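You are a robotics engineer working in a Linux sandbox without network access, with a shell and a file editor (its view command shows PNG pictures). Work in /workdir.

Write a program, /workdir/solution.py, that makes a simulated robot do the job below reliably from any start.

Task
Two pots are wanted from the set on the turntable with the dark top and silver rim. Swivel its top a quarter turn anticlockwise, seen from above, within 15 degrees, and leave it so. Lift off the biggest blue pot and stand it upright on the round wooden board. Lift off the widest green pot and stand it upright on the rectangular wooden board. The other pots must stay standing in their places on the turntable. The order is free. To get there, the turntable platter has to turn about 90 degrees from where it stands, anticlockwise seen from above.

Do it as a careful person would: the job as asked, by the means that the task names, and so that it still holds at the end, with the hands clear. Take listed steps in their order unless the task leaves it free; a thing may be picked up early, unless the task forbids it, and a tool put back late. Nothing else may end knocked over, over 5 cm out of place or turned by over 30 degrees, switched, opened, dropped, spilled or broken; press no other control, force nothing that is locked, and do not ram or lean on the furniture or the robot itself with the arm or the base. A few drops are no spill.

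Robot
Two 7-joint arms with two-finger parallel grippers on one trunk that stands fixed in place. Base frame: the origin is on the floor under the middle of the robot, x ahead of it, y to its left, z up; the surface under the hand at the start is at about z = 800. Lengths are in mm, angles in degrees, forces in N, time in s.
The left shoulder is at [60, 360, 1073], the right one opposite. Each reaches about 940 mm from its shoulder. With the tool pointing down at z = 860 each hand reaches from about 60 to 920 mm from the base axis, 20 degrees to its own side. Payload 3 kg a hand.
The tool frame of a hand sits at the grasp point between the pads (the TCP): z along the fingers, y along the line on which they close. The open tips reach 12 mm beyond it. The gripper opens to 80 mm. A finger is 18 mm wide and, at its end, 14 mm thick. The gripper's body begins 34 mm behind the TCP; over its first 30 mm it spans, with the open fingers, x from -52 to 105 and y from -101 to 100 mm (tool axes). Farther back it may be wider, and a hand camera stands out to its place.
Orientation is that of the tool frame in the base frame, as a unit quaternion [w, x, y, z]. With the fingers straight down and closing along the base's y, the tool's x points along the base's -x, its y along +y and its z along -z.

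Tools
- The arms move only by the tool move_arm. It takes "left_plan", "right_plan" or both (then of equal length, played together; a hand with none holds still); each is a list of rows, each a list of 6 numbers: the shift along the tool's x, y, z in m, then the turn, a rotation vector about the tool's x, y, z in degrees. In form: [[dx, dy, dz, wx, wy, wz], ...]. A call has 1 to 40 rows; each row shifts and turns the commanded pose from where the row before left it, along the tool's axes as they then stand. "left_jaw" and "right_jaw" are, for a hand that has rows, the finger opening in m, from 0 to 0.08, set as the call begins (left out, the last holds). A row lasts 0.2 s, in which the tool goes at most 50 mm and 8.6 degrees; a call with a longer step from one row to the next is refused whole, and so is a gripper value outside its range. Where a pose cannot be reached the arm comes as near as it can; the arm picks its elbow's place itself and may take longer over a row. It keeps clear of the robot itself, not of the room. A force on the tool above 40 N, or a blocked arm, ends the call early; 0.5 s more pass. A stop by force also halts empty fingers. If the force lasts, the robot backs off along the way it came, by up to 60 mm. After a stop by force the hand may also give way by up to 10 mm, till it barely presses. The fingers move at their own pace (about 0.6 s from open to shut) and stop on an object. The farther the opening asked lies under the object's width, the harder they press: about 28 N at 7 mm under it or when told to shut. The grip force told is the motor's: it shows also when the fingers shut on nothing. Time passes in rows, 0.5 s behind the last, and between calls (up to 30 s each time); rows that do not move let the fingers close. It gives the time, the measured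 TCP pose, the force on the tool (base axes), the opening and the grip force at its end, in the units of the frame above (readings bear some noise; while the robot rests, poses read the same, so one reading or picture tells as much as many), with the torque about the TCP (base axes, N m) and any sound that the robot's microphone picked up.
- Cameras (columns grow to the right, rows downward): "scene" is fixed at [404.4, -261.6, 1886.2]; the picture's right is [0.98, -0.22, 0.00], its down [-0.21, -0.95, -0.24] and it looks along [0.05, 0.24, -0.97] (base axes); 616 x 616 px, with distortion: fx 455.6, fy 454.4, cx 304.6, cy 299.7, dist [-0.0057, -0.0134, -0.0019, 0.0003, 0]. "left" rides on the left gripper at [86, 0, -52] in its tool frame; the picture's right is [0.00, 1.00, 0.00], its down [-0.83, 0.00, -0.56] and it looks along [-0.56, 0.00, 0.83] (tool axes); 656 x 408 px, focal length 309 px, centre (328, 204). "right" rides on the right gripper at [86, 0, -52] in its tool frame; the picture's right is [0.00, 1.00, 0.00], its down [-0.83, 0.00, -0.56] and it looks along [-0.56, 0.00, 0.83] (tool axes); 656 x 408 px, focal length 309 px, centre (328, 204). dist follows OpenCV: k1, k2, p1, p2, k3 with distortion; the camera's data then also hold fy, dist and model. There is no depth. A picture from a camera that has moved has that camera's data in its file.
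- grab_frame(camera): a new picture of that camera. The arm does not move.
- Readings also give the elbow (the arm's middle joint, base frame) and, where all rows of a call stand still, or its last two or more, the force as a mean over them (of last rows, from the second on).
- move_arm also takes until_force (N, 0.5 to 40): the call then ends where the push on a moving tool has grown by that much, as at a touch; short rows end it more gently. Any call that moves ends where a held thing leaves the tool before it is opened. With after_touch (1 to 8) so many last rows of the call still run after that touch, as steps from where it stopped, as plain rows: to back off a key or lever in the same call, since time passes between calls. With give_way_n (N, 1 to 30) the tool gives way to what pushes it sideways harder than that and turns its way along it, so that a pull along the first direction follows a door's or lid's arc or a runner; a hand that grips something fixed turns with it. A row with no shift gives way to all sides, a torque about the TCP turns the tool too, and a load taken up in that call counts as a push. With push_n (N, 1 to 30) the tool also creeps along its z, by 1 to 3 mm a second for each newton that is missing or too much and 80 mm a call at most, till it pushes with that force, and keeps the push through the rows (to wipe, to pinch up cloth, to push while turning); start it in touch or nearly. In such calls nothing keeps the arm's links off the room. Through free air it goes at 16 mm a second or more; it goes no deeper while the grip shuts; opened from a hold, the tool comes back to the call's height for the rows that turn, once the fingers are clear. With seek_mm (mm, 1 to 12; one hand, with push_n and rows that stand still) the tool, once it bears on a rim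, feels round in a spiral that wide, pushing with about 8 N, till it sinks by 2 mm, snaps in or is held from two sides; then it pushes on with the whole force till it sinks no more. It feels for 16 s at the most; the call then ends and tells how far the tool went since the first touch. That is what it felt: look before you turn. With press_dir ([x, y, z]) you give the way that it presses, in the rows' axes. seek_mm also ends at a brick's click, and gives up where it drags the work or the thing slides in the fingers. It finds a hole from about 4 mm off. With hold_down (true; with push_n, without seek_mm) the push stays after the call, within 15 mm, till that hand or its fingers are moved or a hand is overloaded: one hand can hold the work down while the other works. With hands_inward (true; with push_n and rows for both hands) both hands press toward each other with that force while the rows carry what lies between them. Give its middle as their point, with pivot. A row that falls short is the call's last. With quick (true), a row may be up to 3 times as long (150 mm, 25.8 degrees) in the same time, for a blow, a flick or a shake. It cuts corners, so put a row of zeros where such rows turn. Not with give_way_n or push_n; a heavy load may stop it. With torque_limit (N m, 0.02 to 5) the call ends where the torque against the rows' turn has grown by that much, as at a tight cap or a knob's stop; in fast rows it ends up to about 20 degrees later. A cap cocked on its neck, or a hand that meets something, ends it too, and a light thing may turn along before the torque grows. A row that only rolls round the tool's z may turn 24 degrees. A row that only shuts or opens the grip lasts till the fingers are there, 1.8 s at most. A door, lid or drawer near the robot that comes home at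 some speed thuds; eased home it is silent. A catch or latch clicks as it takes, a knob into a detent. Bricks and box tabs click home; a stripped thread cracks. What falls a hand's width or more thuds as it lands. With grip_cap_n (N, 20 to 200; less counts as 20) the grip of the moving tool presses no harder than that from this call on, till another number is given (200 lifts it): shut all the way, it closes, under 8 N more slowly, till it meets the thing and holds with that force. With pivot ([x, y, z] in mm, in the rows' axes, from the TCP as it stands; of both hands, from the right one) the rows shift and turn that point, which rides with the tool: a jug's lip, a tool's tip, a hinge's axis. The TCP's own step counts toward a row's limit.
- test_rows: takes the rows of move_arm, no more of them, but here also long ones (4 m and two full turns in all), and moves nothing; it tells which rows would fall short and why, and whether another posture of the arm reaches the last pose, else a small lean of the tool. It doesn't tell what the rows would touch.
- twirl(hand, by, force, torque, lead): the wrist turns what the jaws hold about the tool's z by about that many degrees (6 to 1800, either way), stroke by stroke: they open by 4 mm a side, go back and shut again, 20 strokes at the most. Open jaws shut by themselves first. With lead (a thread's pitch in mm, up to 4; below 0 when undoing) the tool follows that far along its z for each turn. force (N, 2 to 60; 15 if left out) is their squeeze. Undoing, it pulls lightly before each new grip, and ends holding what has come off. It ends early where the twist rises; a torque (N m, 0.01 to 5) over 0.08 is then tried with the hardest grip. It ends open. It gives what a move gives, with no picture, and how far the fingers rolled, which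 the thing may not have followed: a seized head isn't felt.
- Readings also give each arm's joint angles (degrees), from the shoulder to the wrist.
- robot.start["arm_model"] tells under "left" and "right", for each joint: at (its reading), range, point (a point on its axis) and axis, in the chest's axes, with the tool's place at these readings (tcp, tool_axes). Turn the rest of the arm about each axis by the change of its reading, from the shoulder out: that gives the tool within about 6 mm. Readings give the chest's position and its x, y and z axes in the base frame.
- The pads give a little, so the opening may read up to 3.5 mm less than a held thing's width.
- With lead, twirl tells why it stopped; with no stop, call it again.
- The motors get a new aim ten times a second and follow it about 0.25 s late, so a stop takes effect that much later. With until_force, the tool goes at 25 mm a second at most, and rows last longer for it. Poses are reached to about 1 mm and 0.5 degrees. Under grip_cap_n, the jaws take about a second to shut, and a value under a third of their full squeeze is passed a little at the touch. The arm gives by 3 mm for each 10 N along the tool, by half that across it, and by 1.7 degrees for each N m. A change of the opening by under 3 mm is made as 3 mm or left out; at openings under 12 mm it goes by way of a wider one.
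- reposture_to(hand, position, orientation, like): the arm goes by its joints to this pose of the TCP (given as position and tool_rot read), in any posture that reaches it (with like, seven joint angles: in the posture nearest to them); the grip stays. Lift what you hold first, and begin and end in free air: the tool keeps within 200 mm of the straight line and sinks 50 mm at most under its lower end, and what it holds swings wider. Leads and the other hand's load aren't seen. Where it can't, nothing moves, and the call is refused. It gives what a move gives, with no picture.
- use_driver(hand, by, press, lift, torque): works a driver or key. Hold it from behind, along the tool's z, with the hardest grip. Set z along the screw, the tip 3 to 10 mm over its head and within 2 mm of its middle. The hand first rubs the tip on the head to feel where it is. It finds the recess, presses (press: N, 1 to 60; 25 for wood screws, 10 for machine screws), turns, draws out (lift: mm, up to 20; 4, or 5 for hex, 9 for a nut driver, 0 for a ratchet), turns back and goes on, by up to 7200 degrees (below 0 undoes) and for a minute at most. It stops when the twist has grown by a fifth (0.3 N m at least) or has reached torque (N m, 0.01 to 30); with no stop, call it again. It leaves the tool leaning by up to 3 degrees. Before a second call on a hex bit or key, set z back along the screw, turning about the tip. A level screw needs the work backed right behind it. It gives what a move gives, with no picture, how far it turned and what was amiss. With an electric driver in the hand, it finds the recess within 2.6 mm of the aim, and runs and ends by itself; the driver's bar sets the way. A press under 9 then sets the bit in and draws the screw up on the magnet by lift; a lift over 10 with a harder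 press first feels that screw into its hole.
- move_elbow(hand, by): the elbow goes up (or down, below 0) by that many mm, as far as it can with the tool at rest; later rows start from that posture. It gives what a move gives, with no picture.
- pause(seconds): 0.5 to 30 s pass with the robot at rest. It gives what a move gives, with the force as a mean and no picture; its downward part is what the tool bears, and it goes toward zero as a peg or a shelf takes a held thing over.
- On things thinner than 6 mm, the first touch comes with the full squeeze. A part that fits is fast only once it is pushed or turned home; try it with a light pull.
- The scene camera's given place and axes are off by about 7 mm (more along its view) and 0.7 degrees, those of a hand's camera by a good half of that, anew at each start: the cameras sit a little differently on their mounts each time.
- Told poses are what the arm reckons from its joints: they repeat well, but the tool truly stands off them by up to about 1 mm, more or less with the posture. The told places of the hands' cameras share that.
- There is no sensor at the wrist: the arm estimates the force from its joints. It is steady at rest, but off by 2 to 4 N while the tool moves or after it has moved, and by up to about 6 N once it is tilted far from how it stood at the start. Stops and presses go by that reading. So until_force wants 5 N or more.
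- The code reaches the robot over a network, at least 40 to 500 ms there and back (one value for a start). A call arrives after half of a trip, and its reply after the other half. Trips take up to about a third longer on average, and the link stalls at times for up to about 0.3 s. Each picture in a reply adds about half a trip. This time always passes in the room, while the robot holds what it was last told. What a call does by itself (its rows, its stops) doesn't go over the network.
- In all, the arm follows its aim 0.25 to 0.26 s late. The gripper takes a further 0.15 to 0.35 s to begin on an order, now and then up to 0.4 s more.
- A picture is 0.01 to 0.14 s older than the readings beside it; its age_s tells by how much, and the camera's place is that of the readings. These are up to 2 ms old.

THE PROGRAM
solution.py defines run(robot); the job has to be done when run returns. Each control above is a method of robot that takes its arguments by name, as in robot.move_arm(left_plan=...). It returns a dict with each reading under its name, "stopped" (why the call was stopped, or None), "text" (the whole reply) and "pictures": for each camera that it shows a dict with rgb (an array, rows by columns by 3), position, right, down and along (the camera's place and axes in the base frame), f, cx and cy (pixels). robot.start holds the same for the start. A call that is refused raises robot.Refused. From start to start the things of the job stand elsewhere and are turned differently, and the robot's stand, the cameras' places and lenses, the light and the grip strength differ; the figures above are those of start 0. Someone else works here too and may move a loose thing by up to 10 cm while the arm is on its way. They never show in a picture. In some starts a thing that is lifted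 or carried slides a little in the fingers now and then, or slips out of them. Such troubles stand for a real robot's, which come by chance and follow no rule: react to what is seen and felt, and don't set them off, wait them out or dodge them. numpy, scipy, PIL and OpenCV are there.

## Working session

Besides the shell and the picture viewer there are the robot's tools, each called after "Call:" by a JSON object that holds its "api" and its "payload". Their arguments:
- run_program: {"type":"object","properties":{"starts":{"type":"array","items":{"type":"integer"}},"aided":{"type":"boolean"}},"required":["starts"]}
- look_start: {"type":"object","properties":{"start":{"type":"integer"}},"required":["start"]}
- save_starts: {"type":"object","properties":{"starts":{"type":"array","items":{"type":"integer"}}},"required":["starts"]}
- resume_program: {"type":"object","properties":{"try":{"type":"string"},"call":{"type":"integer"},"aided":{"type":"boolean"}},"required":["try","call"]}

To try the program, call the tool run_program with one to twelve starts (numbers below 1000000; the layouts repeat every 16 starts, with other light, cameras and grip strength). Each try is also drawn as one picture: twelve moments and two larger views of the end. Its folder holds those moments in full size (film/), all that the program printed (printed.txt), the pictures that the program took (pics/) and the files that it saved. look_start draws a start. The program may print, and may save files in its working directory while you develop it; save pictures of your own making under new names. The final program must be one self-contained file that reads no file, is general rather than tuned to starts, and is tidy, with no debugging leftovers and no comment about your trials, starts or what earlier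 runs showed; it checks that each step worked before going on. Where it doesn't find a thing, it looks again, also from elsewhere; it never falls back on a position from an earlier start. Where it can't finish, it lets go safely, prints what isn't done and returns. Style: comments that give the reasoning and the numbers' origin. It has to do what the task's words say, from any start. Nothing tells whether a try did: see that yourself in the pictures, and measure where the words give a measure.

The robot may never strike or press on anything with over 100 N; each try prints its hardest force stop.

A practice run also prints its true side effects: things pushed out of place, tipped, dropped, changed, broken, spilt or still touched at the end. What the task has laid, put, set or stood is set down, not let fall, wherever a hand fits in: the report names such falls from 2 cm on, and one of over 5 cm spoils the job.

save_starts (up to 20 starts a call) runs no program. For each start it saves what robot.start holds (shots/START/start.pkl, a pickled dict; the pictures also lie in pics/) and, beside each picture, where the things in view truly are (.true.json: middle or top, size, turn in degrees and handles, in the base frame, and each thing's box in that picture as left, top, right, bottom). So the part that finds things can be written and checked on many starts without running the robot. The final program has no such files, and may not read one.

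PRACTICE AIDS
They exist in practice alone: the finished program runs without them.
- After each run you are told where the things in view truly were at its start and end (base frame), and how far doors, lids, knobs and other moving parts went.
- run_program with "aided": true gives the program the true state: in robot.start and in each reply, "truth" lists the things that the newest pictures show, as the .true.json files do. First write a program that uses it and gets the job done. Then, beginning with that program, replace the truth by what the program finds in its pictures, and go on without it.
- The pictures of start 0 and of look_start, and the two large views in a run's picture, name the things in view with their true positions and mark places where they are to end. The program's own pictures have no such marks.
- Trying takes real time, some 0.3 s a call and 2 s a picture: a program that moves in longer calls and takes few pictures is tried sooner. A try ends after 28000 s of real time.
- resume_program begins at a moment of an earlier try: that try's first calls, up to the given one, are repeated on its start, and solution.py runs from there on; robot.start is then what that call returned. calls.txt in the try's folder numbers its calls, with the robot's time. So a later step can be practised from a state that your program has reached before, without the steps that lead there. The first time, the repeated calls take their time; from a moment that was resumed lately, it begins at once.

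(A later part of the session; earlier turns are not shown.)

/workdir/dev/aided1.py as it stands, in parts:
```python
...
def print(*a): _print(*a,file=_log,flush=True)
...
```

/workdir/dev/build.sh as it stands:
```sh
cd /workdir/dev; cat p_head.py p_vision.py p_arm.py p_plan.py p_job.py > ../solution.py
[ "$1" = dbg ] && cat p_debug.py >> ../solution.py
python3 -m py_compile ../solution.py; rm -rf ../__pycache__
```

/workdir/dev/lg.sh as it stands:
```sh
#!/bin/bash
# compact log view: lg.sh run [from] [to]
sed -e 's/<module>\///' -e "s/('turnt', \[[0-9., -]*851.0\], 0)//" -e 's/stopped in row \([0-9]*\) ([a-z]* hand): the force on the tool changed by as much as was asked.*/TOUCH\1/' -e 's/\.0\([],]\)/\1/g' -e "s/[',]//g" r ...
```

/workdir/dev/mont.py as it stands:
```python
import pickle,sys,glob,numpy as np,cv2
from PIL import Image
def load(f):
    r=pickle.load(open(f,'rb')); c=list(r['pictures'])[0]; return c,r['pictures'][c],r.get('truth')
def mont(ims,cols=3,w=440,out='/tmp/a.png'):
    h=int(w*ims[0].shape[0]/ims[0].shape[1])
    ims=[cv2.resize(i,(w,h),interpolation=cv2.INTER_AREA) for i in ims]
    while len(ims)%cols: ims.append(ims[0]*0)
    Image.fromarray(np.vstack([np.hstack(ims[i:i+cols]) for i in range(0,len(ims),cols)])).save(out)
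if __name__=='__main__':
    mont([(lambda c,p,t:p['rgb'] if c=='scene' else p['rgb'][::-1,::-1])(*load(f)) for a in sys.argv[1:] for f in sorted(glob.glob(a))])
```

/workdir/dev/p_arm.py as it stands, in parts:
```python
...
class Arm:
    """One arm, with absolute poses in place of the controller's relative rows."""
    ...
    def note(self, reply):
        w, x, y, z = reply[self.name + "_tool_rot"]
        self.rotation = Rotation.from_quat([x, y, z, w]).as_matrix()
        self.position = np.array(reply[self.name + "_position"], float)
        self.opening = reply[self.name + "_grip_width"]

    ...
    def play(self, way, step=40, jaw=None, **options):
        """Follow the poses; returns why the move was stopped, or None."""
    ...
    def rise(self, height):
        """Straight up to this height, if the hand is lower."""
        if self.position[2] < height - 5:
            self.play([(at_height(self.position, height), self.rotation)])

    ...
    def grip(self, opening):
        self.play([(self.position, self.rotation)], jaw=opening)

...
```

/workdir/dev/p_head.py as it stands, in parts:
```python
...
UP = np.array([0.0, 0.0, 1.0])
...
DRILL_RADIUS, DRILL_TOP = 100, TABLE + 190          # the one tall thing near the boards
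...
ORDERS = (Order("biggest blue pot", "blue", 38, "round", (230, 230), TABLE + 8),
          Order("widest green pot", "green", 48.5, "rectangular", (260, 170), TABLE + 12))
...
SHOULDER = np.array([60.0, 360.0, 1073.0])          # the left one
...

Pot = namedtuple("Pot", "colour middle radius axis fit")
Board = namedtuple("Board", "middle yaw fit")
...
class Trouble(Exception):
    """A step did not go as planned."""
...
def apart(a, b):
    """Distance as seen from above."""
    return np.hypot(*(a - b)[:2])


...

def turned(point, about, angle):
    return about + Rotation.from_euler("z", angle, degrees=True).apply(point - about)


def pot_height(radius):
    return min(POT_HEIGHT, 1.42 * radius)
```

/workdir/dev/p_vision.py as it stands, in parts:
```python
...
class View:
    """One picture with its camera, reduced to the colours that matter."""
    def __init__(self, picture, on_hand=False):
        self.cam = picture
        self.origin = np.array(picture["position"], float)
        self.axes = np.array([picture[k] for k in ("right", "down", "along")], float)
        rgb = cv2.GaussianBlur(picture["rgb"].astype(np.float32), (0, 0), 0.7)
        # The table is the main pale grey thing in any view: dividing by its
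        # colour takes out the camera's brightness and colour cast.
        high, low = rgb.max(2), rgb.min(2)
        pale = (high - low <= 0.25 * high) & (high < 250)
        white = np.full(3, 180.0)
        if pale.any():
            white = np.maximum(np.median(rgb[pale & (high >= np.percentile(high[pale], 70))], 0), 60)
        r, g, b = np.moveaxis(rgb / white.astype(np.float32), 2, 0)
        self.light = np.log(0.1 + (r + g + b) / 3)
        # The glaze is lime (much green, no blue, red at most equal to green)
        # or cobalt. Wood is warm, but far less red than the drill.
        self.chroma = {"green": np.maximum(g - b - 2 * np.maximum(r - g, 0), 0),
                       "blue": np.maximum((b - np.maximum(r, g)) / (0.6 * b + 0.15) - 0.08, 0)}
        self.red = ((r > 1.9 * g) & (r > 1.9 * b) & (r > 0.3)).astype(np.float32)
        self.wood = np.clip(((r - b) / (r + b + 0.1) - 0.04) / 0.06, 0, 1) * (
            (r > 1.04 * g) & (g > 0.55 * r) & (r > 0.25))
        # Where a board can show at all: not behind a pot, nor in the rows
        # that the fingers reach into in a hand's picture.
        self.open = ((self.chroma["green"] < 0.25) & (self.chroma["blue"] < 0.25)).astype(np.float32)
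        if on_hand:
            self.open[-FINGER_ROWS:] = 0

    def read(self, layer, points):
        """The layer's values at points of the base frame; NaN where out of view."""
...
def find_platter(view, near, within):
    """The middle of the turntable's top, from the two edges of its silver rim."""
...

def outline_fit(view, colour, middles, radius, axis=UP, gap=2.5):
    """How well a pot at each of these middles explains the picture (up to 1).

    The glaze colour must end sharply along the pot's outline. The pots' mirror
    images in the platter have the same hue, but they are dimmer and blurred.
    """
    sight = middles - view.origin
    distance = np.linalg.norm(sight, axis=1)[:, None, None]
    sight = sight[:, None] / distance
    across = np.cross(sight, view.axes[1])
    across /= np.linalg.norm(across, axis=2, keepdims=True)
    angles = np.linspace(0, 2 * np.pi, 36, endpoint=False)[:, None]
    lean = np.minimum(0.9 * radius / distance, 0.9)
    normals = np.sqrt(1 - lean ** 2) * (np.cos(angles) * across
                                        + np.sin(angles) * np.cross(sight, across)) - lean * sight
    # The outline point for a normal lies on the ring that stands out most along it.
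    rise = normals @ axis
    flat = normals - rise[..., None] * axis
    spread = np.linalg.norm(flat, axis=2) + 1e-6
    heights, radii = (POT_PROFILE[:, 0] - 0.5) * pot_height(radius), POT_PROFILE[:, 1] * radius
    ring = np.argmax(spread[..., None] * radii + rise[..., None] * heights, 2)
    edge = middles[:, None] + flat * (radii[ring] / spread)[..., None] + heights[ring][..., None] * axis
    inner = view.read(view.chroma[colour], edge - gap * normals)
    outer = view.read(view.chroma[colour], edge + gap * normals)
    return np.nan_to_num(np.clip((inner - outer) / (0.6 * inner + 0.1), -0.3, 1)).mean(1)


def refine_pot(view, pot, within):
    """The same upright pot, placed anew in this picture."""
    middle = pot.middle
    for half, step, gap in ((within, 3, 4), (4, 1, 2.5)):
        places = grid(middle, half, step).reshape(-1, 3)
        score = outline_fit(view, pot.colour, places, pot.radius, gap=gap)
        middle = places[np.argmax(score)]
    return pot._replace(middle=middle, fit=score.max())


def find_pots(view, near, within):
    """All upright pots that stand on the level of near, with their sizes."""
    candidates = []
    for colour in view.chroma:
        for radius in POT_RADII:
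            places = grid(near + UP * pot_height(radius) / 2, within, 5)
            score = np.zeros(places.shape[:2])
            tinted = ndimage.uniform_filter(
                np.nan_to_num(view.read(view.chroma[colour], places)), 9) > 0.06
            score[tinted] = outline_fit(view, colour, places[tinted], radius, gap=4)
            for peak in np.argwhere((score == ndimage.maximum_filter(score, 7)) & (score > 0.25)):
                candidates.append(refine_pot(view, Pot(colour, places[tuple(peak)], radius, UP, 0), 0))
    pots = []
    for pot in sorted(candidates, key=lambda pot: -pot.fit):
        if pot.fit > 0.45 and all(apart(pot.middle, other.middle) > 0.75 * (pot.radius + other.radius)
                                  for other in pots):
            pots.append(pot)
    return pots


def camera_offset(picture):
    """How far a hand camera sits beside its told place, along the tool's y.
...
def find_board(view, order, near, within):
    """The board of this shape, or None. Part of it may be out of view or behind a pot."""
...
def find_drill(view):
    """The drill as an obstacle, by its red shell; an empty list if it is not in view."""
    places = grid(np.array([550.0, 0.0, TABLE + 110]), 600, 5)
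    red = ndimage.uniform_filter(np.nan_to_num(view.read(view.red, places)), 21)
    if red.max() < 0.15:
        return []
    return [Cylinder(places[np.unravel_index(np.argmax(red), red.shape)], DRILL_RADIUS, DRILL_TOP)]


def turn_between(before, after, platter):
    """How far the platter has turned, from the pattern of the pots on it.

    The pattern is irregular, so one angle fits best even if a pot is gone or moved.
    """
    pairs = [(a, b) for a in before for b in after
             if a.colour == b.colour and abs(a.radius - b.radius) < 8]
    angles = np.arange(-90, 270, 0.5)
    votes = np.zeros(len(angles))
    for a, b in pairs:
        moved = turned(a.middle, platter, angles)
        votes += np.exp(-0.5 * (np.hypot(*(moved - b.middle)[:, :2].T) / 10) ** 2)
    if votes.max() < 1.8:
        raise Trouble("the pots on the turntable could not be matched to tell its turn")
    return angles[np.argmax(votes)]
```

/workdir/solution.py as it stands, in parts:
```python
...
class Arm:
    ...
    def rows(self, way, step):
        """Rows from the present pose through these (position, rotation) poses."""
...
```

View /tmp/a.png

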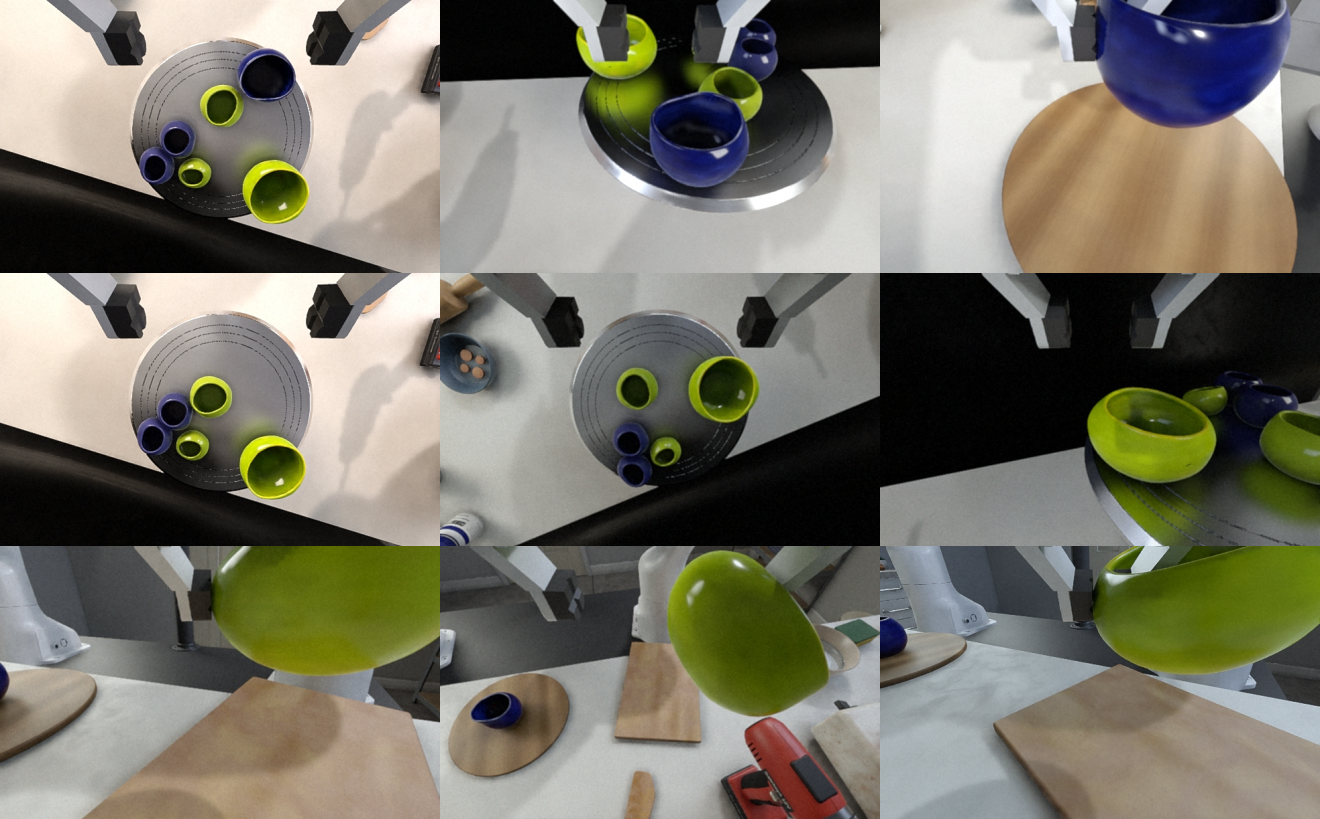

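```bash
cd /workdir; sed -n 20,30p runs/008_start29/calls.txt | cut -c1-200; cp solution.py /tmp/sol_bak.py; cat dev/p_head.py dev/p_vision.py dev/p_arm.py dev/p_plan.py > solution.py; cat >> solution.py <<'E'
import pickle
def run(robot):
    class R: pass
    a=Arm.__new__(Arm); a.robot=robot; a.name='left'; a.side=1; a.shoulder=SHOULDER; a.offsets=[0]; a.note(robot.start)
    n=[0]
    def pic(tag):
        for c in ('scene','left'):
            r=robot.grab_frame(camera=c); n[0]+=1
            pickle.dump(r,open('%02d_%s_%s.pkl'%(n[0],tag,c),'wb'))
        print(tag,a.position,a.opening,[(t['name'][:9],t.get('centre'),t.get('tilt',t.get('now')),t.get('yaw')) for t in r['truth'] if 'pot' in t['name'] or 'platter' in t['name']])
    pic('down')
    a.grip(0); pic('shut')
    p=a.position.copy()
    a.play([(p+20*UP,a.rotation)],step=15); pic('l20')
    a.play([(p+66*UP,a.rotation)],step=15); pic('l66')
E
```

```text
20 55.1 s reposture_to
21 56.9 s move_arm
22 57.2 s grab_frame
23 58.9 s move_arm
24 62.3 s move_arm
25 63.7 s move_arm
26 64.1 s test_rows
27 66.0 s move_arm
28 70.6 s move_arm
29 71.0 s grab_frame
30 72.2 s move_arm
```

Call:
{"api": "resume_program", "payload": {"try": "008_start29", "call": 24, "aided": true}}

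```text
start 29: the program ran to its end; ended at 71 s after 11 calls; force stops 0; side effects: pot blue large is still touched; picture: runs/009_start29/film.png
truly, at the start (base frame, mm): turntable platter middle [830.0, -100.0, 919.0], turned to -0.0 degrees (shut 0.0, open 90.0); large round pot middle [857.0, 4.0, 952.0], turned -98.0 degrees; wooden bat middle [313.0, -138.0, 804.0], turned 93.0 degrees; wide round pot middle [934.0, -150.0, 952.0], turned 168.0 degrees; clay board top [313.0, 207.0, 812.0], turned -48.0 degrees; drill chuck with its bit middle [650.0, 315.0, 958.0], turned to 0.0 degrees (shut 0.0, open 90.0); drill clutch ring middle [613.0, 308.0, 958.0], turned to 320.4 degrees (shut 0.0, open 320.0); small round pot middle [749.0, -174.0, 946.0], turned -98.0 degrees; cordless drill middle [558.0, 299.0, 893.0], turned 10.0 degrees; small round pot middle [768.0, -123.0, 946.0], turned -98.0 degrees; slant-mouthed pot middle [808.0, -169.0, 943.0], turned -98.0 degrees; small round pot middle [814.0, -54.0, 946.0], turned -98.0 degrees; wooden rib middle [530.0, 122.0, 803.0], turned -20.0 degrees; cut-out clay disc middle [600.0, -410.0, 809.0], turned -90.0 degrees; scrap dish middle [600.0, -430.0, 818.0], turned -90.0 degrees; cut-out clay disc middle [580.0, -430.0, 809.0], turned -90.0 degrees
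truly, at the end (base frame, mm): turntable platter middle [830.0, -100.0, 919.0], turned to 89.1 degrees (shut 0.0, open 90.0); large round pot middle [732.0, -75.0, 1018.0], turned -1.0 degrees; wooden bat middle [313.0, -138.0, 804.0], turned 93.0 degrees; wide round pot middle [882.0, 3.0, 952.0], turned -103.0 degrees; small round pot middle [804.0, -128.0, 946.0], turned -14.0 degrees; small round pot middle [851.0, -163.0, 946.0], turned -9.0 degrees; slant-mouthed pot middle [899.0, -123.0, 943.0], turned -9.0 degrees; turntable base middle [830.0, -100.0, 851.0], turned -90.0 degrees; drill chuck with its bit middle [650.0, 315.0, 958.0], turned to 0.0 degrees (shut 0.0, open 90.0); drill clutch ring middle [613.0, 308.0, 958.0], turned to 320.4 degrees (shut 0.0, open 320.0); cordless drill middle [558.0, 299.0, 893.0], turned 10.0 degrees
truly, parts that move: turntable platter turns from 0 (shut) to 90 (open) degrees: -0 at the start, -0 to 89.9 on the way, 89.1 at the end; drill chuck with its bit turns from 0 (shut) to 90 (open) degrees: 0 at the start, 0 to 0 on the way, 0 at the end; drill clutch ring turns from 0 (shut) to 320 (open) degrees: 320.4 at the start, 320.4 to 320.4 on the way, 320.4 at the end; wheel speed dial turns from 0 (shut) to 240 (open) degrees: 0 at the start, 0 to 0 on the way, 0 at the end
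down [733.3 -39.2 960.1] 30.4 [('turntable', [830.0, -100.0, 919.0], 89.7, None), ('large rou', [726.0, -73.0, 952.0], 0, -8.0), ('wide roun', [881.0, 4.0, 952.0], 0, -102.0), ('small rou', [783.0, -116.0, 946.0], 0, -8.0), ('small rou', [852.0, -163.0, 946.0], 0, -8.0), ('slant-mou', [899.0, -122.0, 943.0], 0, -8.0), ('small rou', [904.0, -182.0, 946.0], 0, -8.0)]
shut [733.7 -39.4 961.5] 5.3 [('turntable', [830.0, -100.0, 919.0], 89.4, None), ('large rou', [732.0, -75.0, 953.0], 2, 0.0), ('wide roun', [881.0, 4.0, 952.0], 0, -103.0), ('small rou', [805.0, -129.0, 946.0], 0, -14.0), ('small rou', [852.0, -163.0, 946.0], 0, -9.0), ('slant-mou', [899.0, -122.0, 943.0], 0, -9.0), ('small rou', [903.0, -182.0, 946.0], 0, -9.0)]
l20 [733.8 -39.6 979.1] 5.6 [('turntable', [830.0, -100.0, 919.0], 89.1, None), ('large rou', [732.0, -76.0, 970.0], 3, -1.0), ('wide roun', [882.0, 3.0, 952.0], 0, -103.0), ('small rou', [804.0, -128.0, 946.0], 0, -14.0), ('small rou', [851.0, -163.0, 946.0], 0, -9.0), ('slant-mou', [899.0, -123.0, 943.0], 0, -9.0), ('small rou', [903.0, -182.0, 946.0], 0, -9.0)]
l66 [ 733.5  -39.1 1028.2] 5.0 [('turntable', [830.0, -100.0, 919.0], 89.1, None), ('large rou', [731.0, -75.0, 1018.0], 3, -1.0), ('wide roun', [882.0, 3.0, 952.0], 0, -103.0), ('small rou', [804.0, -128.0, 946.0], 0, -14.0), ('small rou', [851.0, -163.0, 946.0], 0, -9.0), ('slant-mou', [899.0, -123.0, 943.0], 0, -9.0), ('small rou', [903.0, -182.0, 946.0], 0, -9.0)]
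```

```bash
cd /workdir; ls; ls runs; tail -22 solution.py
```

```text
dev
pics
runs
shots
solution.py
start0
002_start0
003_start0
004_start0
005_start0
006_start1
006_start12
006_start13
006_start14
006_start15
006_start2
006_start3
006_start4
006_start5
006_start6
006_start7
006_start8
007_start15
008_start22
008_start23
008_start24
008_start28
008_start29
008_start31
009_start29
            # Less pitch means a deeper, surer grip.
            plans.append((take[0][0] + put[0][0] - 0.3 * pitch, pinch, take[0][1]))
    if not plans:
        raise Trouble(f"no grip on the {order.name} is free and within reach")
    return max(plans, key=lambda plan: plan[0])[1:]


import pickle
def run(robot):
    class R: pass
    a=Arm.__new__(Arm); a.robot=robot; a.name='left'; a.side=1; a.shoulder=SHOULDER; a.offsets=[0]; a.note(robot.start)
    n=[0]
    def pic(tag):
        for c in ('scene','left'):
            r=robot.grab_frame(camera=c); n[0]+=1
            pickle.dump(r,open('%02d_%s_%s.pkl'%(n[0],tag,c),'wb'))
        print(tag,a.position,a.opening,[(t['name'][:9],t.get('centre'),t.get('tilt',t.get('now')),t.get('yaw')) for t in r['truth'] if 'pot' in t['name'] or 'platter' in t['name']])
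    pic('down')
    a.grip(0); pic('shut')
    p=a.position.copy()
    a.play([(p+20*UP,a.rotation)],step=15); pic('l20')
    a.play([(p+66*UP,a.rotation)],step=15); pic('l66')
```

```bash
cd /workdir; cat dev/p_head.py dev/p_vision.py dev/p_arm.py dev/p_plan.py > solution.py; cat >> solution.py <<'E'
def run(robot):
    a=Arm.__new__(Arm); a.robot=robot; a.name='left'; a.side=1; a.shoulder=SHOULDER; a.offsets=[0]; a.note(robot.start)
    def pic(tag):
        r=robot.grab_frame(camera='left')
        print(tag,a.position,a.opening,[(t['name'][:5],t.get('centre'),t.get('tilt',t.get('now')),t.get('yaw')) for t in r['truth'] if 'pot' in t['name'] or 'platter' in t['name']][:4])
    for w in (22,18,15,12):
        a.grip(w); pic('w%d'%w)
    r=robot.move_arm(left_plan=[[0]*6],left_jaw=0,grip_cap_n=20); a.note(r); print(r['text']); pic('cap20')
    r=robot.move_arm(left_plan=[[0]*6],left_jaw=0,grip_cap_n=200); a.note(r); print(r['left_finger_force'],r['clock']); pic('cap200')
E
```

```text
(no output)
```

Call:
{"api": "resume_program", "payload": {"try": "008_start29", "call": 24, "aided": true}}

```text
start 29: the program ran to its end; ended at 75 s after 12 calls; force stops 0; side effects: pot blue large is still touched; picture: runs/010_start29/film.png
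truly, at the start (base frame, mm): turntable platter middle [830.0, -100.0, 919.0], turned to -0.0 degrees (shut 0.0, open 90.0); large round pot middle [857.0, 4.0, 952.0], turned -98.0 degrees; wooden bat middle [313.0, -138.0, 804.0], turned 93.0 degrees; wide round pot middle [934.0, -150.0, 952.0], turned 168.0 degrees; clay board top [313.0, 207.0, 812.0], turned -48.0 degrees; drill chuck with its bit middle [650.0, 315.0, 958.0], turned to 0.0 degrees (shut 0.0, open 90.0); drill clutch ring middle [613.0, 308.0, 958.0], turned to 320.4 degrees (shut 0.0, open 320.0); small round pot middle [749.0, -174.0, 946.0], turned -98.0 degrees; cordless drill middle [558.0, 299.0, 893.0], turned 10.0 degrees; small round pot middle [768.0, -123.0, 946.0], turned -98.0 degrees; slant-mouthed pot middle [808.0, -169.0, 943.0], turned -98.0 degrees; small round pot middle [814.0, -54.0, 946.0], turned -98.0 degrees; wooden rib middle [530.0, 122.0, 803.0], turned -20.0 degrees; cut-out clay disc middle [600.0, -410.0, 809.0], turned -90.0 degrees; scrap dish middle [600.0, -430.0, 818.0], turned -90.0 degrees; cut-out clay disc middle [580.0, -430.0, 809.0], turned -90.0 degrees
truly, at the end (base frame, mm): turntable platter middle [830.0, -100.0, 919.0], turned to 89.8 degrees (shut 0.0, open 90.0); large round pot middle [732.0, -76.0, 952.0], turned 1.0 degrees; wooden bat middle [313.0, -138.0, 804.0], turned 93.0 degrees; wide round pot middle [881.0, 4.0, 952.0], turned -102.0 degrees; small round pot middle [805.0, -129.0, 946.0], turned -13.0 degrees; small round pot middle [853.0, -163.0, 946.0], turned -8.0 degrees; turntable base middle [830.0, -100.0, 851.0], turned -90.0 degrees; slant-mouthed pot middle [899.0, -122.0, 943.0], turned -8.0 degrees; small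 round pot middle [904.0, -181.0, 946.0], turned -8.0 degrees; drill chuck with its bit middle [650.0, 315.0, 958.0], turned to 0.0 degrees (shut 0.0, open 90.0); drill clutch ring middle [613.0, 308.0, 958.0], turned to 320.4 degrees (shut 0.0, open 320.0); cordless drill middle [558.0, 299.0, 893.0], turned 10.0 degrees; cut-out clay disc middle [600.0, -410.0, 809.0], turned -90.0 degrees; cut-out clay disc middle [620.0, -430.0, 809.0], turned -90.0 degrees; scrap dish middle [600.0, -430.0, 818.0], turned -90.0 degrees; cut-out clay disc middle [580.0, -430.0, 809.0], turned -90.0 degrees
truly, parts that move: turntable platter turns from 0 (shut) to 90 (open) degrees: -0 at the start, -0 to 89.8 on the way, 89.8 at the end; drill chuck with its bit turns from 0 (shut) to 90 (open) degrees: 0 at the start, 0 to 0 on the way, 0 at the end; drill clutch ring turns from 0 (shut) to 320 (open) degrees: 320.4 at the start, 320.4 to 320.4 on the way, 320.4 at the end
w22 [733.3 -39.2 959.9] 22.3 [('turnt', [830.0, -100.0, 919.0], 89.7, None), ('large', [726.0, -73.0, 952.0], 0, -8.0), ('wide ', [881.0, 4.0, 952.0], 0, -102.0), ('small', [783.0, -116.0, 946.0], 0, -8.0)]
w18 [733.3 -39.2 959.9] 18.3 [('turnt', [830.0, -100.0, 919.0], 89.7, None), ('large', [726.0, -73.0, 952.0], 0, -8.0), ('wide ', [881.0, 4.0, 952.0], 0, -102.0), ('small', [783.0, -116.0, 946.0], 0, -8.0)]
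w15 [733.3 -39.2 959.9] 15.5 [('turnt', [830.0, -100.0, 919.0], 89.7, None), ('large', [726.0, -73.0, 952.0], 0, -8.0), ('wide ', [881.0, 4.0, 952.0], 0, -102.0), ('small', [783.0, -116.0, 946.0], 0, -8.0)]
w12 [733.3 -39.2 959.9] 12.4 [('turnt', [830.0, -100.0, 919.0], 89.7, None), ('large', [726.0, -73.0, 952.0], 0, -8.0), ('wide ', [881.0, 4.0, 952.0], 0, -102.0), ('small', [783.0, -116.0, 946.0], 0, -8.0)]
clock: 72.6
left_position: [733.5, -40.0, 961.1]
left_tool_rot: [0.044, 0.028, 0.999, -0.005]
left_wrist_force: [-0.1, 1.5, 5.6]
left_mean force: [-0.19, 1.62, 4.62]
left_ft_torque: [-0.19, -0.19, -0.06]
left_grip_width: 5.6
left_finger_force: 20.6
left_joint angles: [33.9, 48.5, -4.6, 62.7, 1.6, 64.3, 27.2]
left_elbow: [304.9, 203.0, 1220.8]
right_position: [329.6, -599.7, 1250.1]
right_tool_rot: [-0.001, -0.001, 1.0, -0.002]
right_wrist_force: [1.0, 0.9, 0.3]
right_mean force: [0.98, 0.85, 0.34]
right_ft_torque: [0.02, 0.11, 0.02]
right_grip_width: 80.0
right_finger_force: 0.1
right_joint angles: [-39.2, -34.8, -1.6, 125.5, -1.1, 89.2, -40.6]
right_elbow: [-29.1, -290.9, 1380.1]
left joints allow a turn about the tool's z of: [250.0, -100.0]
chest position: [0.0, -0.0, 1072.9]
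chest axes: [[1.0, 0.0, 0.0001], [0.0, 1.0, 0.0], [-0.0001, 0.0, 1.0]]
cap20 [733.5 -40.  961.1] 5.6 [('turnt', [830.0, -100.0, 919.0], 89.8, None), ('large', [732.0, -76.0, 952.0], 1, 1.0), ('wide ', [881.0, 4.0, 952.0], 0, -102.0), ('small', [805.0, -129.0, 946.0], 0, -13.0)]
39.8 74.7
cap200 [733.7 -40.3 961.3] 5.3 [('turnt', [830.0, -100.0, 919.0], 89.8, None), ('large', [732.0, -76.0, 952.0], 2, 1.0), ('wide ', [881.0, 4.0, 952.0], 0, -102.0), ('small', [805.0, -129.0, 946.0], 0, -13.0)]
```

```bash
cd /workdir; sed -i 's/for w in (22,18,15,12):/for w in (15,12,10.5,9,8,7,6,5,4):/; s/; print(r\[.text.\]);/;/' solution.py; sed -i "s/print(tag,a.position,a.opening,/print(tag,a.opening,/; s/\]\[:4\])/][1:4:2])/" solution.py; tail -9 solution.py
```

```text
def run(robot):
    a=Arm.__new__(Arm); a.robot=robot; a.name='left'; a.side=1; a.shoulder=SHOULDER; a.offsets=[0]; a.note(robot.start)
    def pic(tag):
        r=robot.grab_frame(camera='left')
        print(tag,a.opening,[(t['name'][:5],t.get('centre'),t.get('tilt',t.get('now')),t.get('yaw')) for t in r['truth'] if 'pot' in t['name'] or 'platter' in t['name']][1:4:2])
    for w in (15,12,10.5,9,8,7,6,5,4):
        a.grip(w); pic('w%d'%w)
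    r=robot.move_arm(left_plan=[[0]*6],left_jaw=0,grip_cap_n=20); a.note(r); pic('cap20')
    r=robot.move_arm(left_plan=[[0]*6],left_jaw=0,grip_cap_n=200); a.note(r); print(r['left_finger_force'],r['clock']); pic('cap200')
```

Call:
{"api": "resume_program", "payload": {"try": "008_start29", "call": 24, "aided": true}}

```text
start 29: the program ran to its end; ended at 83 s after 22 calls; force stops 0; side effects: pot blue large is still touched; picture: runs/011_start29/film.png
truly, at the start (base frame, mm): turntable platter middle [830.0, -100.0, 919.0], turned to -0.0 degrees (shut 0.0, open 90.0); large round pot middle [857.0, 4.0, 952.0], turned -98.0 degrees; wooden bat middle [313.0, -138.0, 804.0], turned 93.0 degrees; wide round pot middle [934.0, -150.0, 952.0], turned 168.0 degrees; clay board top [313.0, 207.0, 812.0], turned -48.0 degrees; drill chuck with its bit middle [650.0, 315.0, 958.0], turned to 0.0 degrees (shut 0.0, open 90.0); drill clutch ring middle [613.0, 308.0, 958.0], turned to 320.4 degrees (shut 0.0, open 320.0); small round pot middle [749.0, -174.0, 946.0], turned -98.0 degrees; cordless drill middle [558.0, 299.0, 893.0], turned 10.0 degrees; small round pot middle [768.0, -123.0, 946.0], turned -98.0 degrees; slant-mouthed pot middle [808.0, -169.0, 943.0], turned -98.0 degrees; small round pot middle [814.0, -54.0, 946.0], turned -98.0 degrees; wooden rib middle [530.0, 122.0, 803.0], turned -20.0 degrees; cut-out clay disc middle [600.0, -410.0, 809.0], turned -90.0 degrees; scrap dish middle [600.0, -430.0, 818.0], turned -90.0 degrees; cut-out clay disc middle [580.0, -430.0, 809.0], turned -90.0 degrees
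truly, at the end (base frame, mm): turntable platter middle [830.0, -100.0, 919.0], turned to 89.9 degrees (shut 0.0, open 90.0); large round pot middle [732.0, -76.0, 952.0], turned 0.0 degrees; wooden bat middle [313.0, -138.0, 804.0], turned 93.0 degrees; wide round pot middle [880.0, 4.0, 952.0], turned -102.0 degrees; small round pot middle [784.0, -116.0, 946.0], turned -8.0 degrees; small round pot middle [852.0, -162.0, 946.0], turned -8.0 degrees; turntable base middle [830.0, -100.0, 851.0], turned -90.0 degrees; slant-mouthed pot middle [899.0, -122.0, 943.0], turned -8.0 degrees; small round pot middle [904.0, -181.0, 946.0], turned -8.0 degrees; drill chuck with its bit middle [650.0, 315.0, 958.0], turned to 0.0 degrees (shut 0.0, open 90.0); drill clutch ring middle [613.0, 308.0, 958.0], turned to 320.4 degrees (shut 0.0, open 320.0); cordless drill middle [558.0, 299.0, 893.0], turned 10.0 degrees; cut-out clay disc middle [600.0, -410.0, 809.0], turned -90.0 degrees; cut-out clay disc middle [620.0, -430.0, 809.0], turned -90.0 degrees; scrap dish middle [600.0, -430.0, 818.0], turned -90.0 degrees; cut-out clay disc middle [580.0, -430.0, 809.0], turned -90.0 degrees
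truly, parts that move: turntable platter turns from 0 (shut) to 90 (open) degrees: -0 at the start, -0 to 89.9 on the way, 89.9 at the end; drill chuck with its bit turns from 0 (shut) to 90 (open) degrees: 0 at the start, 0 to 0 on the way, 0 at the end; drill clutch ring turns from 0 (shut) to 320 (open) degrees: 320.4 at the start, 320.4 to 320.4 on the way, 320.4 at the end
w15 15.5 [('large', [726.0, -73.0, 952.0], 0, -8.0), ('small', [783.0, -116.0, 946.0], 0, -8.0)]
w12 12.4 [('large', [726.0, -73.0, 952.0], 0, -8.0), ('small', [783.0, -116.0, 946.0], 0, -8.0)]
w10 10.5 [('large', [726.0, -73.0, 952.0], 0, -8.0), ('small', [783.0, -116.0, 946.0], 0, -8.0)]
w9 10.5 [('large', [726.0, -73.0, 952.0], 0, -8.0), ('small', [783.0, -116.0, 946.0], 0, -8.0)]
w8 7.4 [('large', [729.0, -74.0, 952.0], 0, -2.0), ('small', [783.0, -116.0, 946.0], 0, -8.0)]
w7 7.4 [('large', [729.0, -74.0, 952.0], 0, -2.0), ('small', [783.0, -116.0, 946.0], 0, -8.0)]
w6 7.4 [('large', [729.0, -74.0, 952.0], 0, -2.0), ('small', [783.0, -116.0, 946.0], 0, -8.0)]
w5 5.6 [('large', [731.0, -75.0, 952.0], 2, 0.0), ('small', [784.0, -116.0, 946.0], 0, -8.0)]
w4 5.6 [('large', [731.0, -75.0, 952.0], 2, 0.0), ('small', [784.0, -116.0, 946.0], 0, -8.0)]
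cap20 5.6 [('large', [731.0, -75.0, 952.0], 2, 0.0), ('small', [784.0, -116.0, 946.0], 0, -8.0)]
40.7 82.0
cap200 5.3 [('large', [732.0, -76.0, 952.0], 1, 0.0), ('small', [784.0, -116.0, 946.0], 0, -8.0)]
```

```bash
cd /workdir
bash dev/build.sh dbg; cat > dev/e3.py <<'E'
# overhead survey stats from real-program runs
import sys,glob,re,pickle,numpy as np
exec(open('/workdir/dev/p_head.py').read()+open('/workdir/dev/p_vision.py').read())
np.set_printoptions(precision=0,suppress=True)
def pics(pat,tag):
    for d in sorted(glob.glob('/workdir/runs/'+pat)):
        try: log=open(d+'/log.txt').read()
        except: continue
        for m in re.finditer(r'^(\d+) PIC (\w+) (\S+)',log,re.M):
            if tag in m.group(3):
                r=pickle.load(open('%s/%03d_%s.pkl'%(d,int(m.group(1)),m.group(2)),'rb'))
                yield d.split('/')[-1],int(m.group(1)),m.group(2),r['pictures'][m.group(2)],r.get('truth')
def hv(p):
    p=dict(p); p['position']=p['position']+camera_offset(p)*np.array(p['right']); return View(p,True)
if __name__=='__main__':
  for d,n,c,p,t in pics(sys.argv[1],'survey'):
    v=hv(p); T={x['name']:np.array(x['centre']) for x in t if 'centre' in x}
    tp=T['turntable platter']; pl,fit=find_platter(v,tp+[10,-10,0],40)
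    pots=[q for q in find_pots(v,pl,150) if apart(q.middle,pl)<150]
    tr=[np.array(x['centre']) for x in t if 'pot' in x['name'] and apart(np.array(x['centre']),tp)<150 and x['centre'][2]<970]
    e=np.mean([min((q.middle-x for x in tr),key=lambda e:np.hypot(*e[:2]))[:2] for q in pots],0)
    print(d,n,c[0],'pl',(pl-tp)[:2]-e,'%.2f'%fit,'cam',e,len(pots),len(tr),' '.join('%s%.0f:%.2f'%(q.colour[0],q.radius,q.fit) for q in pots if q.colour=='blue'))
E
python3 dev/e3.py '008*'; python3 dev/mont.py 'runs/008_start29/062_*.pkl' 'runs/008_start29/016_*.pkl' 'runs/008_start24/040_*.pkl'
```

```text
008_start22 5 l pl [ 1. -5.] 0.59 cam [-5. -1.] 6 6 b28:0.81 b25:0.78 b38:0.74
008_start22 17 r pl [ 3. -4.] 0.59 cam [-4. -2.] 6 6 b28:0.84 b38:0.81 b28:0.76
008_start22 19 r pl [ 3. -3.] 0.61 cam [-4. -2.] 6 6 b28:0.85 b38:0.80 b28:0.78
008_start22 42 r pl [-6. -2.] 0.63 cam [-4. -3.] 5 5 b28:0.84 b28:0.78
008_start22 66 l pl [ 4. -3.] 0.67 cam [-6. -4.] 4 4 b28:0.82 b28:0.75
008_start23 5 l pl [3. 0.] 0.78 cam [-2. -2.] 6 6 b25:0.83 b28:0.83 b38:0.67
008_start23 17 r pl [ 2. -1.] 0.86 cam [1. 2.] 6 6 b38:0.90 b28:0.74 b28:0.73
008_start23 19 r pl [ 2. -2.] 0.85 cam [1. 2.] 6 6 b38:0.86 b28:0.75 b28:0.73
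008_start23 42 l pl [ 3. -2.] 0.85 cam [-3.  0.] 5 5 b28:0.76 b28:0.74
008_start23 64 l pl [ 3. -2.] 0.85 cam [-3. -0.] 4 4 b28:0.76 b28:0.72
008_start24 5 l pl [2. 1.] 0.84 cam [-2. -2.] 6 6 b25:0.80 b38:0.79 b28:0.78
008_start24 17 r pl [ 5. -2.] 0.68 cam [-2. -1.] 6 6 b28:0.85 b28:0.84 b38:0.78
008_start24 19 r pl [7. 1.] 0.66 cam [-2. -2.] 6 6 b28:0.85 b28:0.84 b38:0.67
008_start24 42 l pl [ 2. -0.] 0.86 cam [-2. -1.] 5 5 b28:0.80 b28:0.75
008_start24 66 l pl [ 3. -1.] 0.72 cam [-3.  0.] 4 4 b28:0.76 b28:0.75
008_start24 81 r pl [4. 3.] 0.69 cam [-0. -4.] 4 4 b28:0.85 b28:0.84
008_start28 5 l pl [2. 1.] 0.80 cam [-1.  2.] 6 6 b38:0.81 b25:0.80 b25:0.78
008_start28 17 r pl [3. 1.] 0.77 cam [-1. -1.] 6 6 b38:0.89 b28:0.80 b28:0.79
008_start28 19 r pl [2. 2.] 0.75 cam [-0. -1.] 6 6 b38:0.91 b28:0.81 b28:0.78
008_start28 42 r pl [3. 1.] 0.73 cam [-1. -0.] 5 5 b28:0.80 b28:0.79
008_start28 66 l pl [3. 0.] 0.83 cam [-2.  4.] 4 4 b28:0.81 b28:0.76
008_start29 5 r pl [3. 1.] 0.81 cam [-6. -1.] 6 6 b25:0.81 b38:0.79 b25:0.75
008_start29 16 r pl [3. 0.] 0.81 cam [-7. -1.] 6 6 b28:0.83 b28:0.79 b34:0.56
008_start29 18 r pl [3. 1.] 0.82 cam [-7. -1.] 6 6 b28:0.82 b28:0.80 b34:0.57
008_start29 41 r pl [3. 0.] 0.82 cam [-7.  0.] 5 5 b28:0.83 b28:0.65
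008_start29 64 l pl [ 2. -0.] 0.73 cam [-4.  4.] 4 4 b28:0.74 b28:0.56
008_start31 5 r pl [ 0. -1.] 0.74 cam [-4. -4.] 6 6 b25:0.88 b25:0.78 b34:0.71
008_start31 16 r pl [1. 2.] 0.86 cam [-5. -4.] 6 6 b38:0.85 b28:0.77 b28:0.74
008_start31 18 r pl [2. 2.] 0.85 cam [-6. -4.] 6 6 b38:0.85 b28:0.77 b28:0.75
008_start31 40 r pl [ 5. -0.] 0.83 cam [-6. -4.] 5 5 b28:0.77 b28:0.76
008_start31 62 l pl [ 2. -1.] 0.76 cam [-1.  3.] 4 4 b25:0.72 b28:0.64
```

View /tmp/a.png

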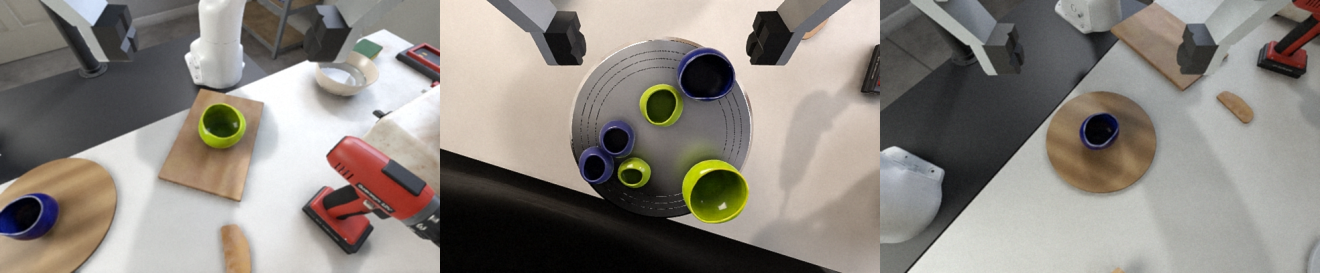

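```bash
cd /workdir; cat > /tmp/t.py <<'E'
import sys; sys.path.insert(0,'/workdir/dev')
from e3 import *; from mont import *
c,p,t=load('runs/008_start29/062_left.pkl'); v=hv(p)
g=lambda a,s=255:np.dstack([np.clip(a*s,0,255).astype(np.uint8)]*3)
ims=[np.dstack([v.wood*255,v.open*128,v.open*128]).astype(np.uint8)[::-1,::-1]]
c,p,t=load('runs/008_start29/016_right.pkl'); v=hv(p)
ims+=[p['rgb'][::-1,::-1][30:216,250:550],g(v.chroma['blue'],200)[::-1,::-1][30:216,250:550]]
for r in (31,34.5,38,43): print(r,refine_pot(v,Pot('blue',np.array([721,-75,925+pot_height(r)/2]),r,UP,0),9))
mont(ims,3,520)
E
python3 /tmp/t.py
```

```text
31 Pot(colour='blue', middle=array([719., -83., 947.]), radius=31, axis=array([0., 0., 1.]), fit=np.float32(0.4093188))
34.5 Pot(colour='blue', middle=array([720., -74., 949.]), radius=34.5, axis=array([0., 0., 1.]), fit=np.float32(0.6038393))
38 Pot(colour='blue', middle=array([722., -73., 952.]), radius=38, axis=array([0., 0., 1.]), fit=np.float32(0.7912862))
43 Pot(colour='blue', middle=array([713., -72., 952.]), radius=43, axis=array([0., 0., 1.]), fit=np.float32(0.49939048))
```

View /tmp/a.png

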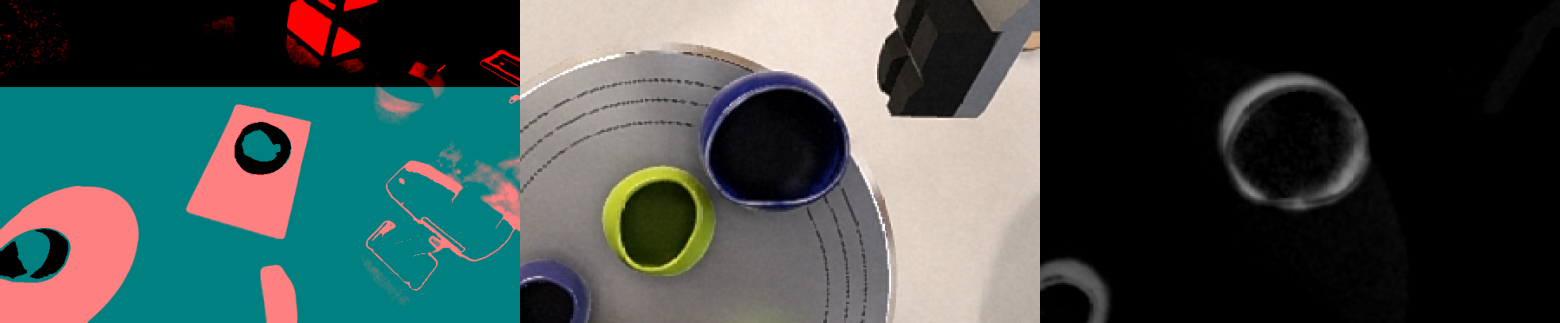

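```bash
cd /workdir; python3 - <<'E'
p='dev/p_vision.py'; s=open(p).read()
s=s.replace('''        self.open = ((self.chroma["green"] < 0.25) & (self.chroma["blue"] < 0.25)).astype(np.float32)
''','''        glazed = ndimage.binary_dilation(np.maximum(*self.chroma.values()) > GLAZED, iterations=3)
        self.open = 1 - ndimage.binary_fill_holes(glazed).astype(np.float32)
''')
s=s.replace('''            tinted = ndimage.uniform_filter(
                np.nan_to_num(view.read(view.chroma[colour], places)), 9) > 0.06
''','''            # A pot's inside can be black, so look for its glaze as far out as its wall.
            glazed = view.read(view.chroma[colour], places) > GLAZED
            tinted = ndimage.uniform_filter(glazed.astype(float), int(2 * radius / 5)) > 0.08
''')
old=s[s.index('def turn_between'):]
s=s.replace(old,'''def turn_between(before, after):
    """How far the platter has turned, from the lines that join the pots on it.

    Each line votes for the angle to every later line of its length between like
    pots. The pattern is irregular, so one angle wins even if a pot is gone or moved.
    """
    def alike(a, b):
        return a.colour == b.colour and abs(a.radius - b.radius) < 8

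    angles = np.arange(-90, 270, 0.5)
    votes = np.zeros(len(angles))
    for a, b in itertools.combinations(before, 2):
        for c, d in itertools.permutations(after, 2):
            if alike(a, c) and alike(b, d):
                miss = turned(b.middle, a.middle, angles) - a.middle - (d.middle - c.middle)
                votes += np.exp(-0.5 * (np.hypot(miss[:, 0], miss[:, 1]) / 8) ** 2)
    if votes.max() < 2:
        raise Trouble("the pots on the turntable could not be matched to tell its turn")
    return angles[np.argmax(votes)]


''')
open(p,'w').write(s)
p='dev/p_head.py'; s=open(p).read()
s=s.replace('''DRILL_RADIUS, DRILL_TOP''','''GLAZED = 0.2                            # colour strength from which a pixel is a pot's; grey is 0
DRILL_RADIUS, DRILL_TOP''',1)
s=s.replace('''def turned(point, about, angle):
    return about + Rotation.from_euler("z", angle, degrees=True).apply(point - about)
''','''def turned(point, about, angle):
    """The point turned anticlockwise about an upright axis, by one angle or by each of many."""
    return about + Rotation.from_rotvec(np.multiply.outer(angle, UP), degrees=True).apply(point - about)
''')
s=s.replace('"colour middle radius axis fit"','"colour middle radius fit"')
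open(p,'w').write(s)
p='dev/p_vision.py'; s=open(p).read()
s=s.replace('radius, axis=UP, gap=2.5)','radius, gap)').replace('''    rise = normals @ axis
    flat = normals - rise[..., None] * axis
''','''    rise, flat = normals[..., 2], normals * (1 - UP)
''').replace('heights[ring][..., None] * axis','heights[ring][..., None] * UP').replace('radius, UP, 0), 0))','radius, 0), 0))').replace('pot.radius, gap=gap)','pot.radius, gap)')
open(p,'w').write(s)
E
python3 dev/e3.py '008*' | cut -c1-150 | awk '{print $1,$2,$(NF-4),$(NF-3),$(NF-2),$(NF-1),$NF}' | column -c 200
cat > /tmp/t.py <<'E'
import sys,time; sys.path.insert(0,'/workdir/dev')
from e3 import *
for tag in ('on_board','aim_at'):
  for d,n,c,p,t in pics('008*',tag):
    v=hv(p); T={x['name']:np.array(x['centre']) for x in t if 'centre' in x}
    out=[]
    for o,nm in zip(ORDERS,('wooden bat','clay board')):
        if nm in T and apart(T[nm],np.array(p['position']))<260:
            b=find_board(v,o,T[nm]+[10,10,0],140); out.append((o.board[:4],None if b is None else ((b.middle-T[nm])[:2],round(b.fit,2))))
    print(tag,d,n,out)
E
python3 /tmp/t.py
```

```text
on_board 008_start22 40 []
on_board 008_start22 64 []
on_board 008_start23 40 [('roun', (array([-2., -2.]), np.float64(0.91)))]
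on_board 008_start23 62 []
on_board 008_start24 40 [('roun', (array([ 2., -2.]), np.float64(0.91)))]
on_board 008_start24 62 []
on_board 008_start24 64 []
on_board 008_start28 40 [('roun', (array([2., 2.]), np.float64(0.92)))]
on_board 008_start28 64 []
on_board 008_start29 39 []
on_board 008_start29 62 []
on_board 008_start31 38 []
on_board 008_start31 60 [('rect', (array([ 2., -2.]), np.float64(0.96)))]
aim_at 008_start22 30 [('roun', (array([-2.,  2.]), np.float64(0.95))), ('rect', None)]
aim_at 008_start22 53 [('rect', (array([  2., -10.]), np.float64(0.97)))]
aim_at 008_start23 30 [('roun', (array([-2., -6.]), np.float64(0.99)))]
aim_at 008_start23 52 [('rect', (array([ 2., -6.]), np.float64(0.99)))]
aim_at 008_start24 30 [('roun', (array([-2., -2.]), np.float64(0.97))), ('rect', None)]
aim_at 008_start24 52 [('rect', (array([-2.,  6.]), np.float64(0.97)))]
aim_at 008_start28 30 [('roun', (array([-2.,  2.]), np.float64(0.97)))]
aim_at 008_start28 54 [('rect', (array([2., 2.]), np.float64(0.97)))]
aim_at 008_start29 29 [('roun', (array([ 2., -6.]), np.float64(0.95))), ('rect', None)]
aim_at 008_start29 51 [('rect', (array([6., 2.]), np.float64(0.96)))]
aim_at 008_start31 28 [('roun', (array([-10.,   2.]), np.float64(0.85)))]
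aim_at 008_start31 50 [('rect', (array([ 6., -2.]), np.float64(0.98)))]bash: column: command not found
```

```bash
cd /workdir; python3 dev/e3.py '008*' | grep -o "[0-9] [0-9] b.*" | paste - - - | cut -c1-200; sed -i 's/<260/<420/; s/for tag in .*/for tag in ("on_board",):/' /tmp/t.py; python3 /tmp/t.py | sed 's/np.float64//g; s/array//g'; python3 dev/mont.py 'runs/008_start31/028_*.pkl'  'runs/008_start22/064_*.pkl' 'runs/008_start23/062_*.pkl'
```

```text
6 6 b28:0.81 b25:0.78 b38:0.74	6 6 b28:0.84 b38:0.81 b28:0.76	6 6 b28:0.85 b38:0.80 b28:0.78
5 5 b28:0.84 b28:0.78	4 4 b28:0.82 b28:0.75	6 6 b25:0.83 b28:0.83 b38:0.67
6 6 b38:0.90 b28:0.74 b28:0.73	6 6 b38:0.86 b28:0.75 b28:0.73	5 5 b28:0.76 b28:0.74
4 4 b28:0.76 b28:0.72	6 6 b25:0.80 b38:0.79 b28:0.78	6 6 b38:0.88 b28:0.85 b28:0.84
6 6 b38:0.90 b28:0.85 b28:0.84	5 5 b28:0.80 b28:0.75	4 4 b28:0.76 b28:0.75
4 4 b28:0.85 b28:0.84	6 6 b38:0.81 b25:0.80 b25:0.78	6 6 b38:0.89 b28:0.80 b28:0.79
6 6 b38:0.91 b28:0.81 b28:0.78	5 5 b28:0.80 b28:0.79	4 4 b28:0.81 b28:0.76
6 6 b25:0.81 b38:0.79 b25:0.75	6 6 b28:0.83 b28:0.79 b38:0.79	6 6 b28:0.82 b28:0.80 b38:0.79
5 5 b28:0.83 b28:0.65	4 4 b28:0.74 b28:0.56	6 6 b25:0.88 b25:0.78 b34:0.71
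6 6 b38:0.85 b28:0.77 b28:0.74	6 6 b38:0.85 b28:0.77 b28:0.75	5 5 b28:0.77 b28:0.76
4 4 b25:0.72 b28:0.64		
on_board 008_start22 40 [('roun', (([-2., -2.]), (0.89))), ('rect', (([-2., -6.]), (0.97)))]
on_board 008_start22 64 [('roun', (([-6., -2.]), (0.89))), ('rect', (([-2., -2.]), (0.93)))]
on_board 008_start23 40 [('roun', (([-2., -2.]), (0.91)))]
on_board 008_start23 62 [('rect', (([-2., -2.]), (0.91)))]
on_board 008_start24 40 [('roun', (([ 2., -2.]), (0.91)))]
on_board 008_start24 62 [('roun', (([2., 2.]), (0.91))), ('rect', (([ 2., -2.]), (0.98)))]
on_board 008_start24 64 [('roun', (([2., 2.]), (0.92)))]
on_board 008_start28 40 [('roun', (([2., 2.]), (0.92)))]
on_board 008_start28 64 [('rect', (([6., 2.]), (0.95)))]
on_board 008_start29 39 [('roun', (([-6., -2.]), (0.92))), ('rect', (([-2., -6.]), (0.97)))]
on_board 008_start29 62 [('roun', (([-6.,  2.]), (0.91))), ('rect', (([-2.,  2.]), (0.91)))]
on_board 008_start31 38 [('roun', (([-2., -2.]), (0.91)))]
on_board 008_start31 60 [('rect', (([ 2., -2.]), (0.96)))]
```

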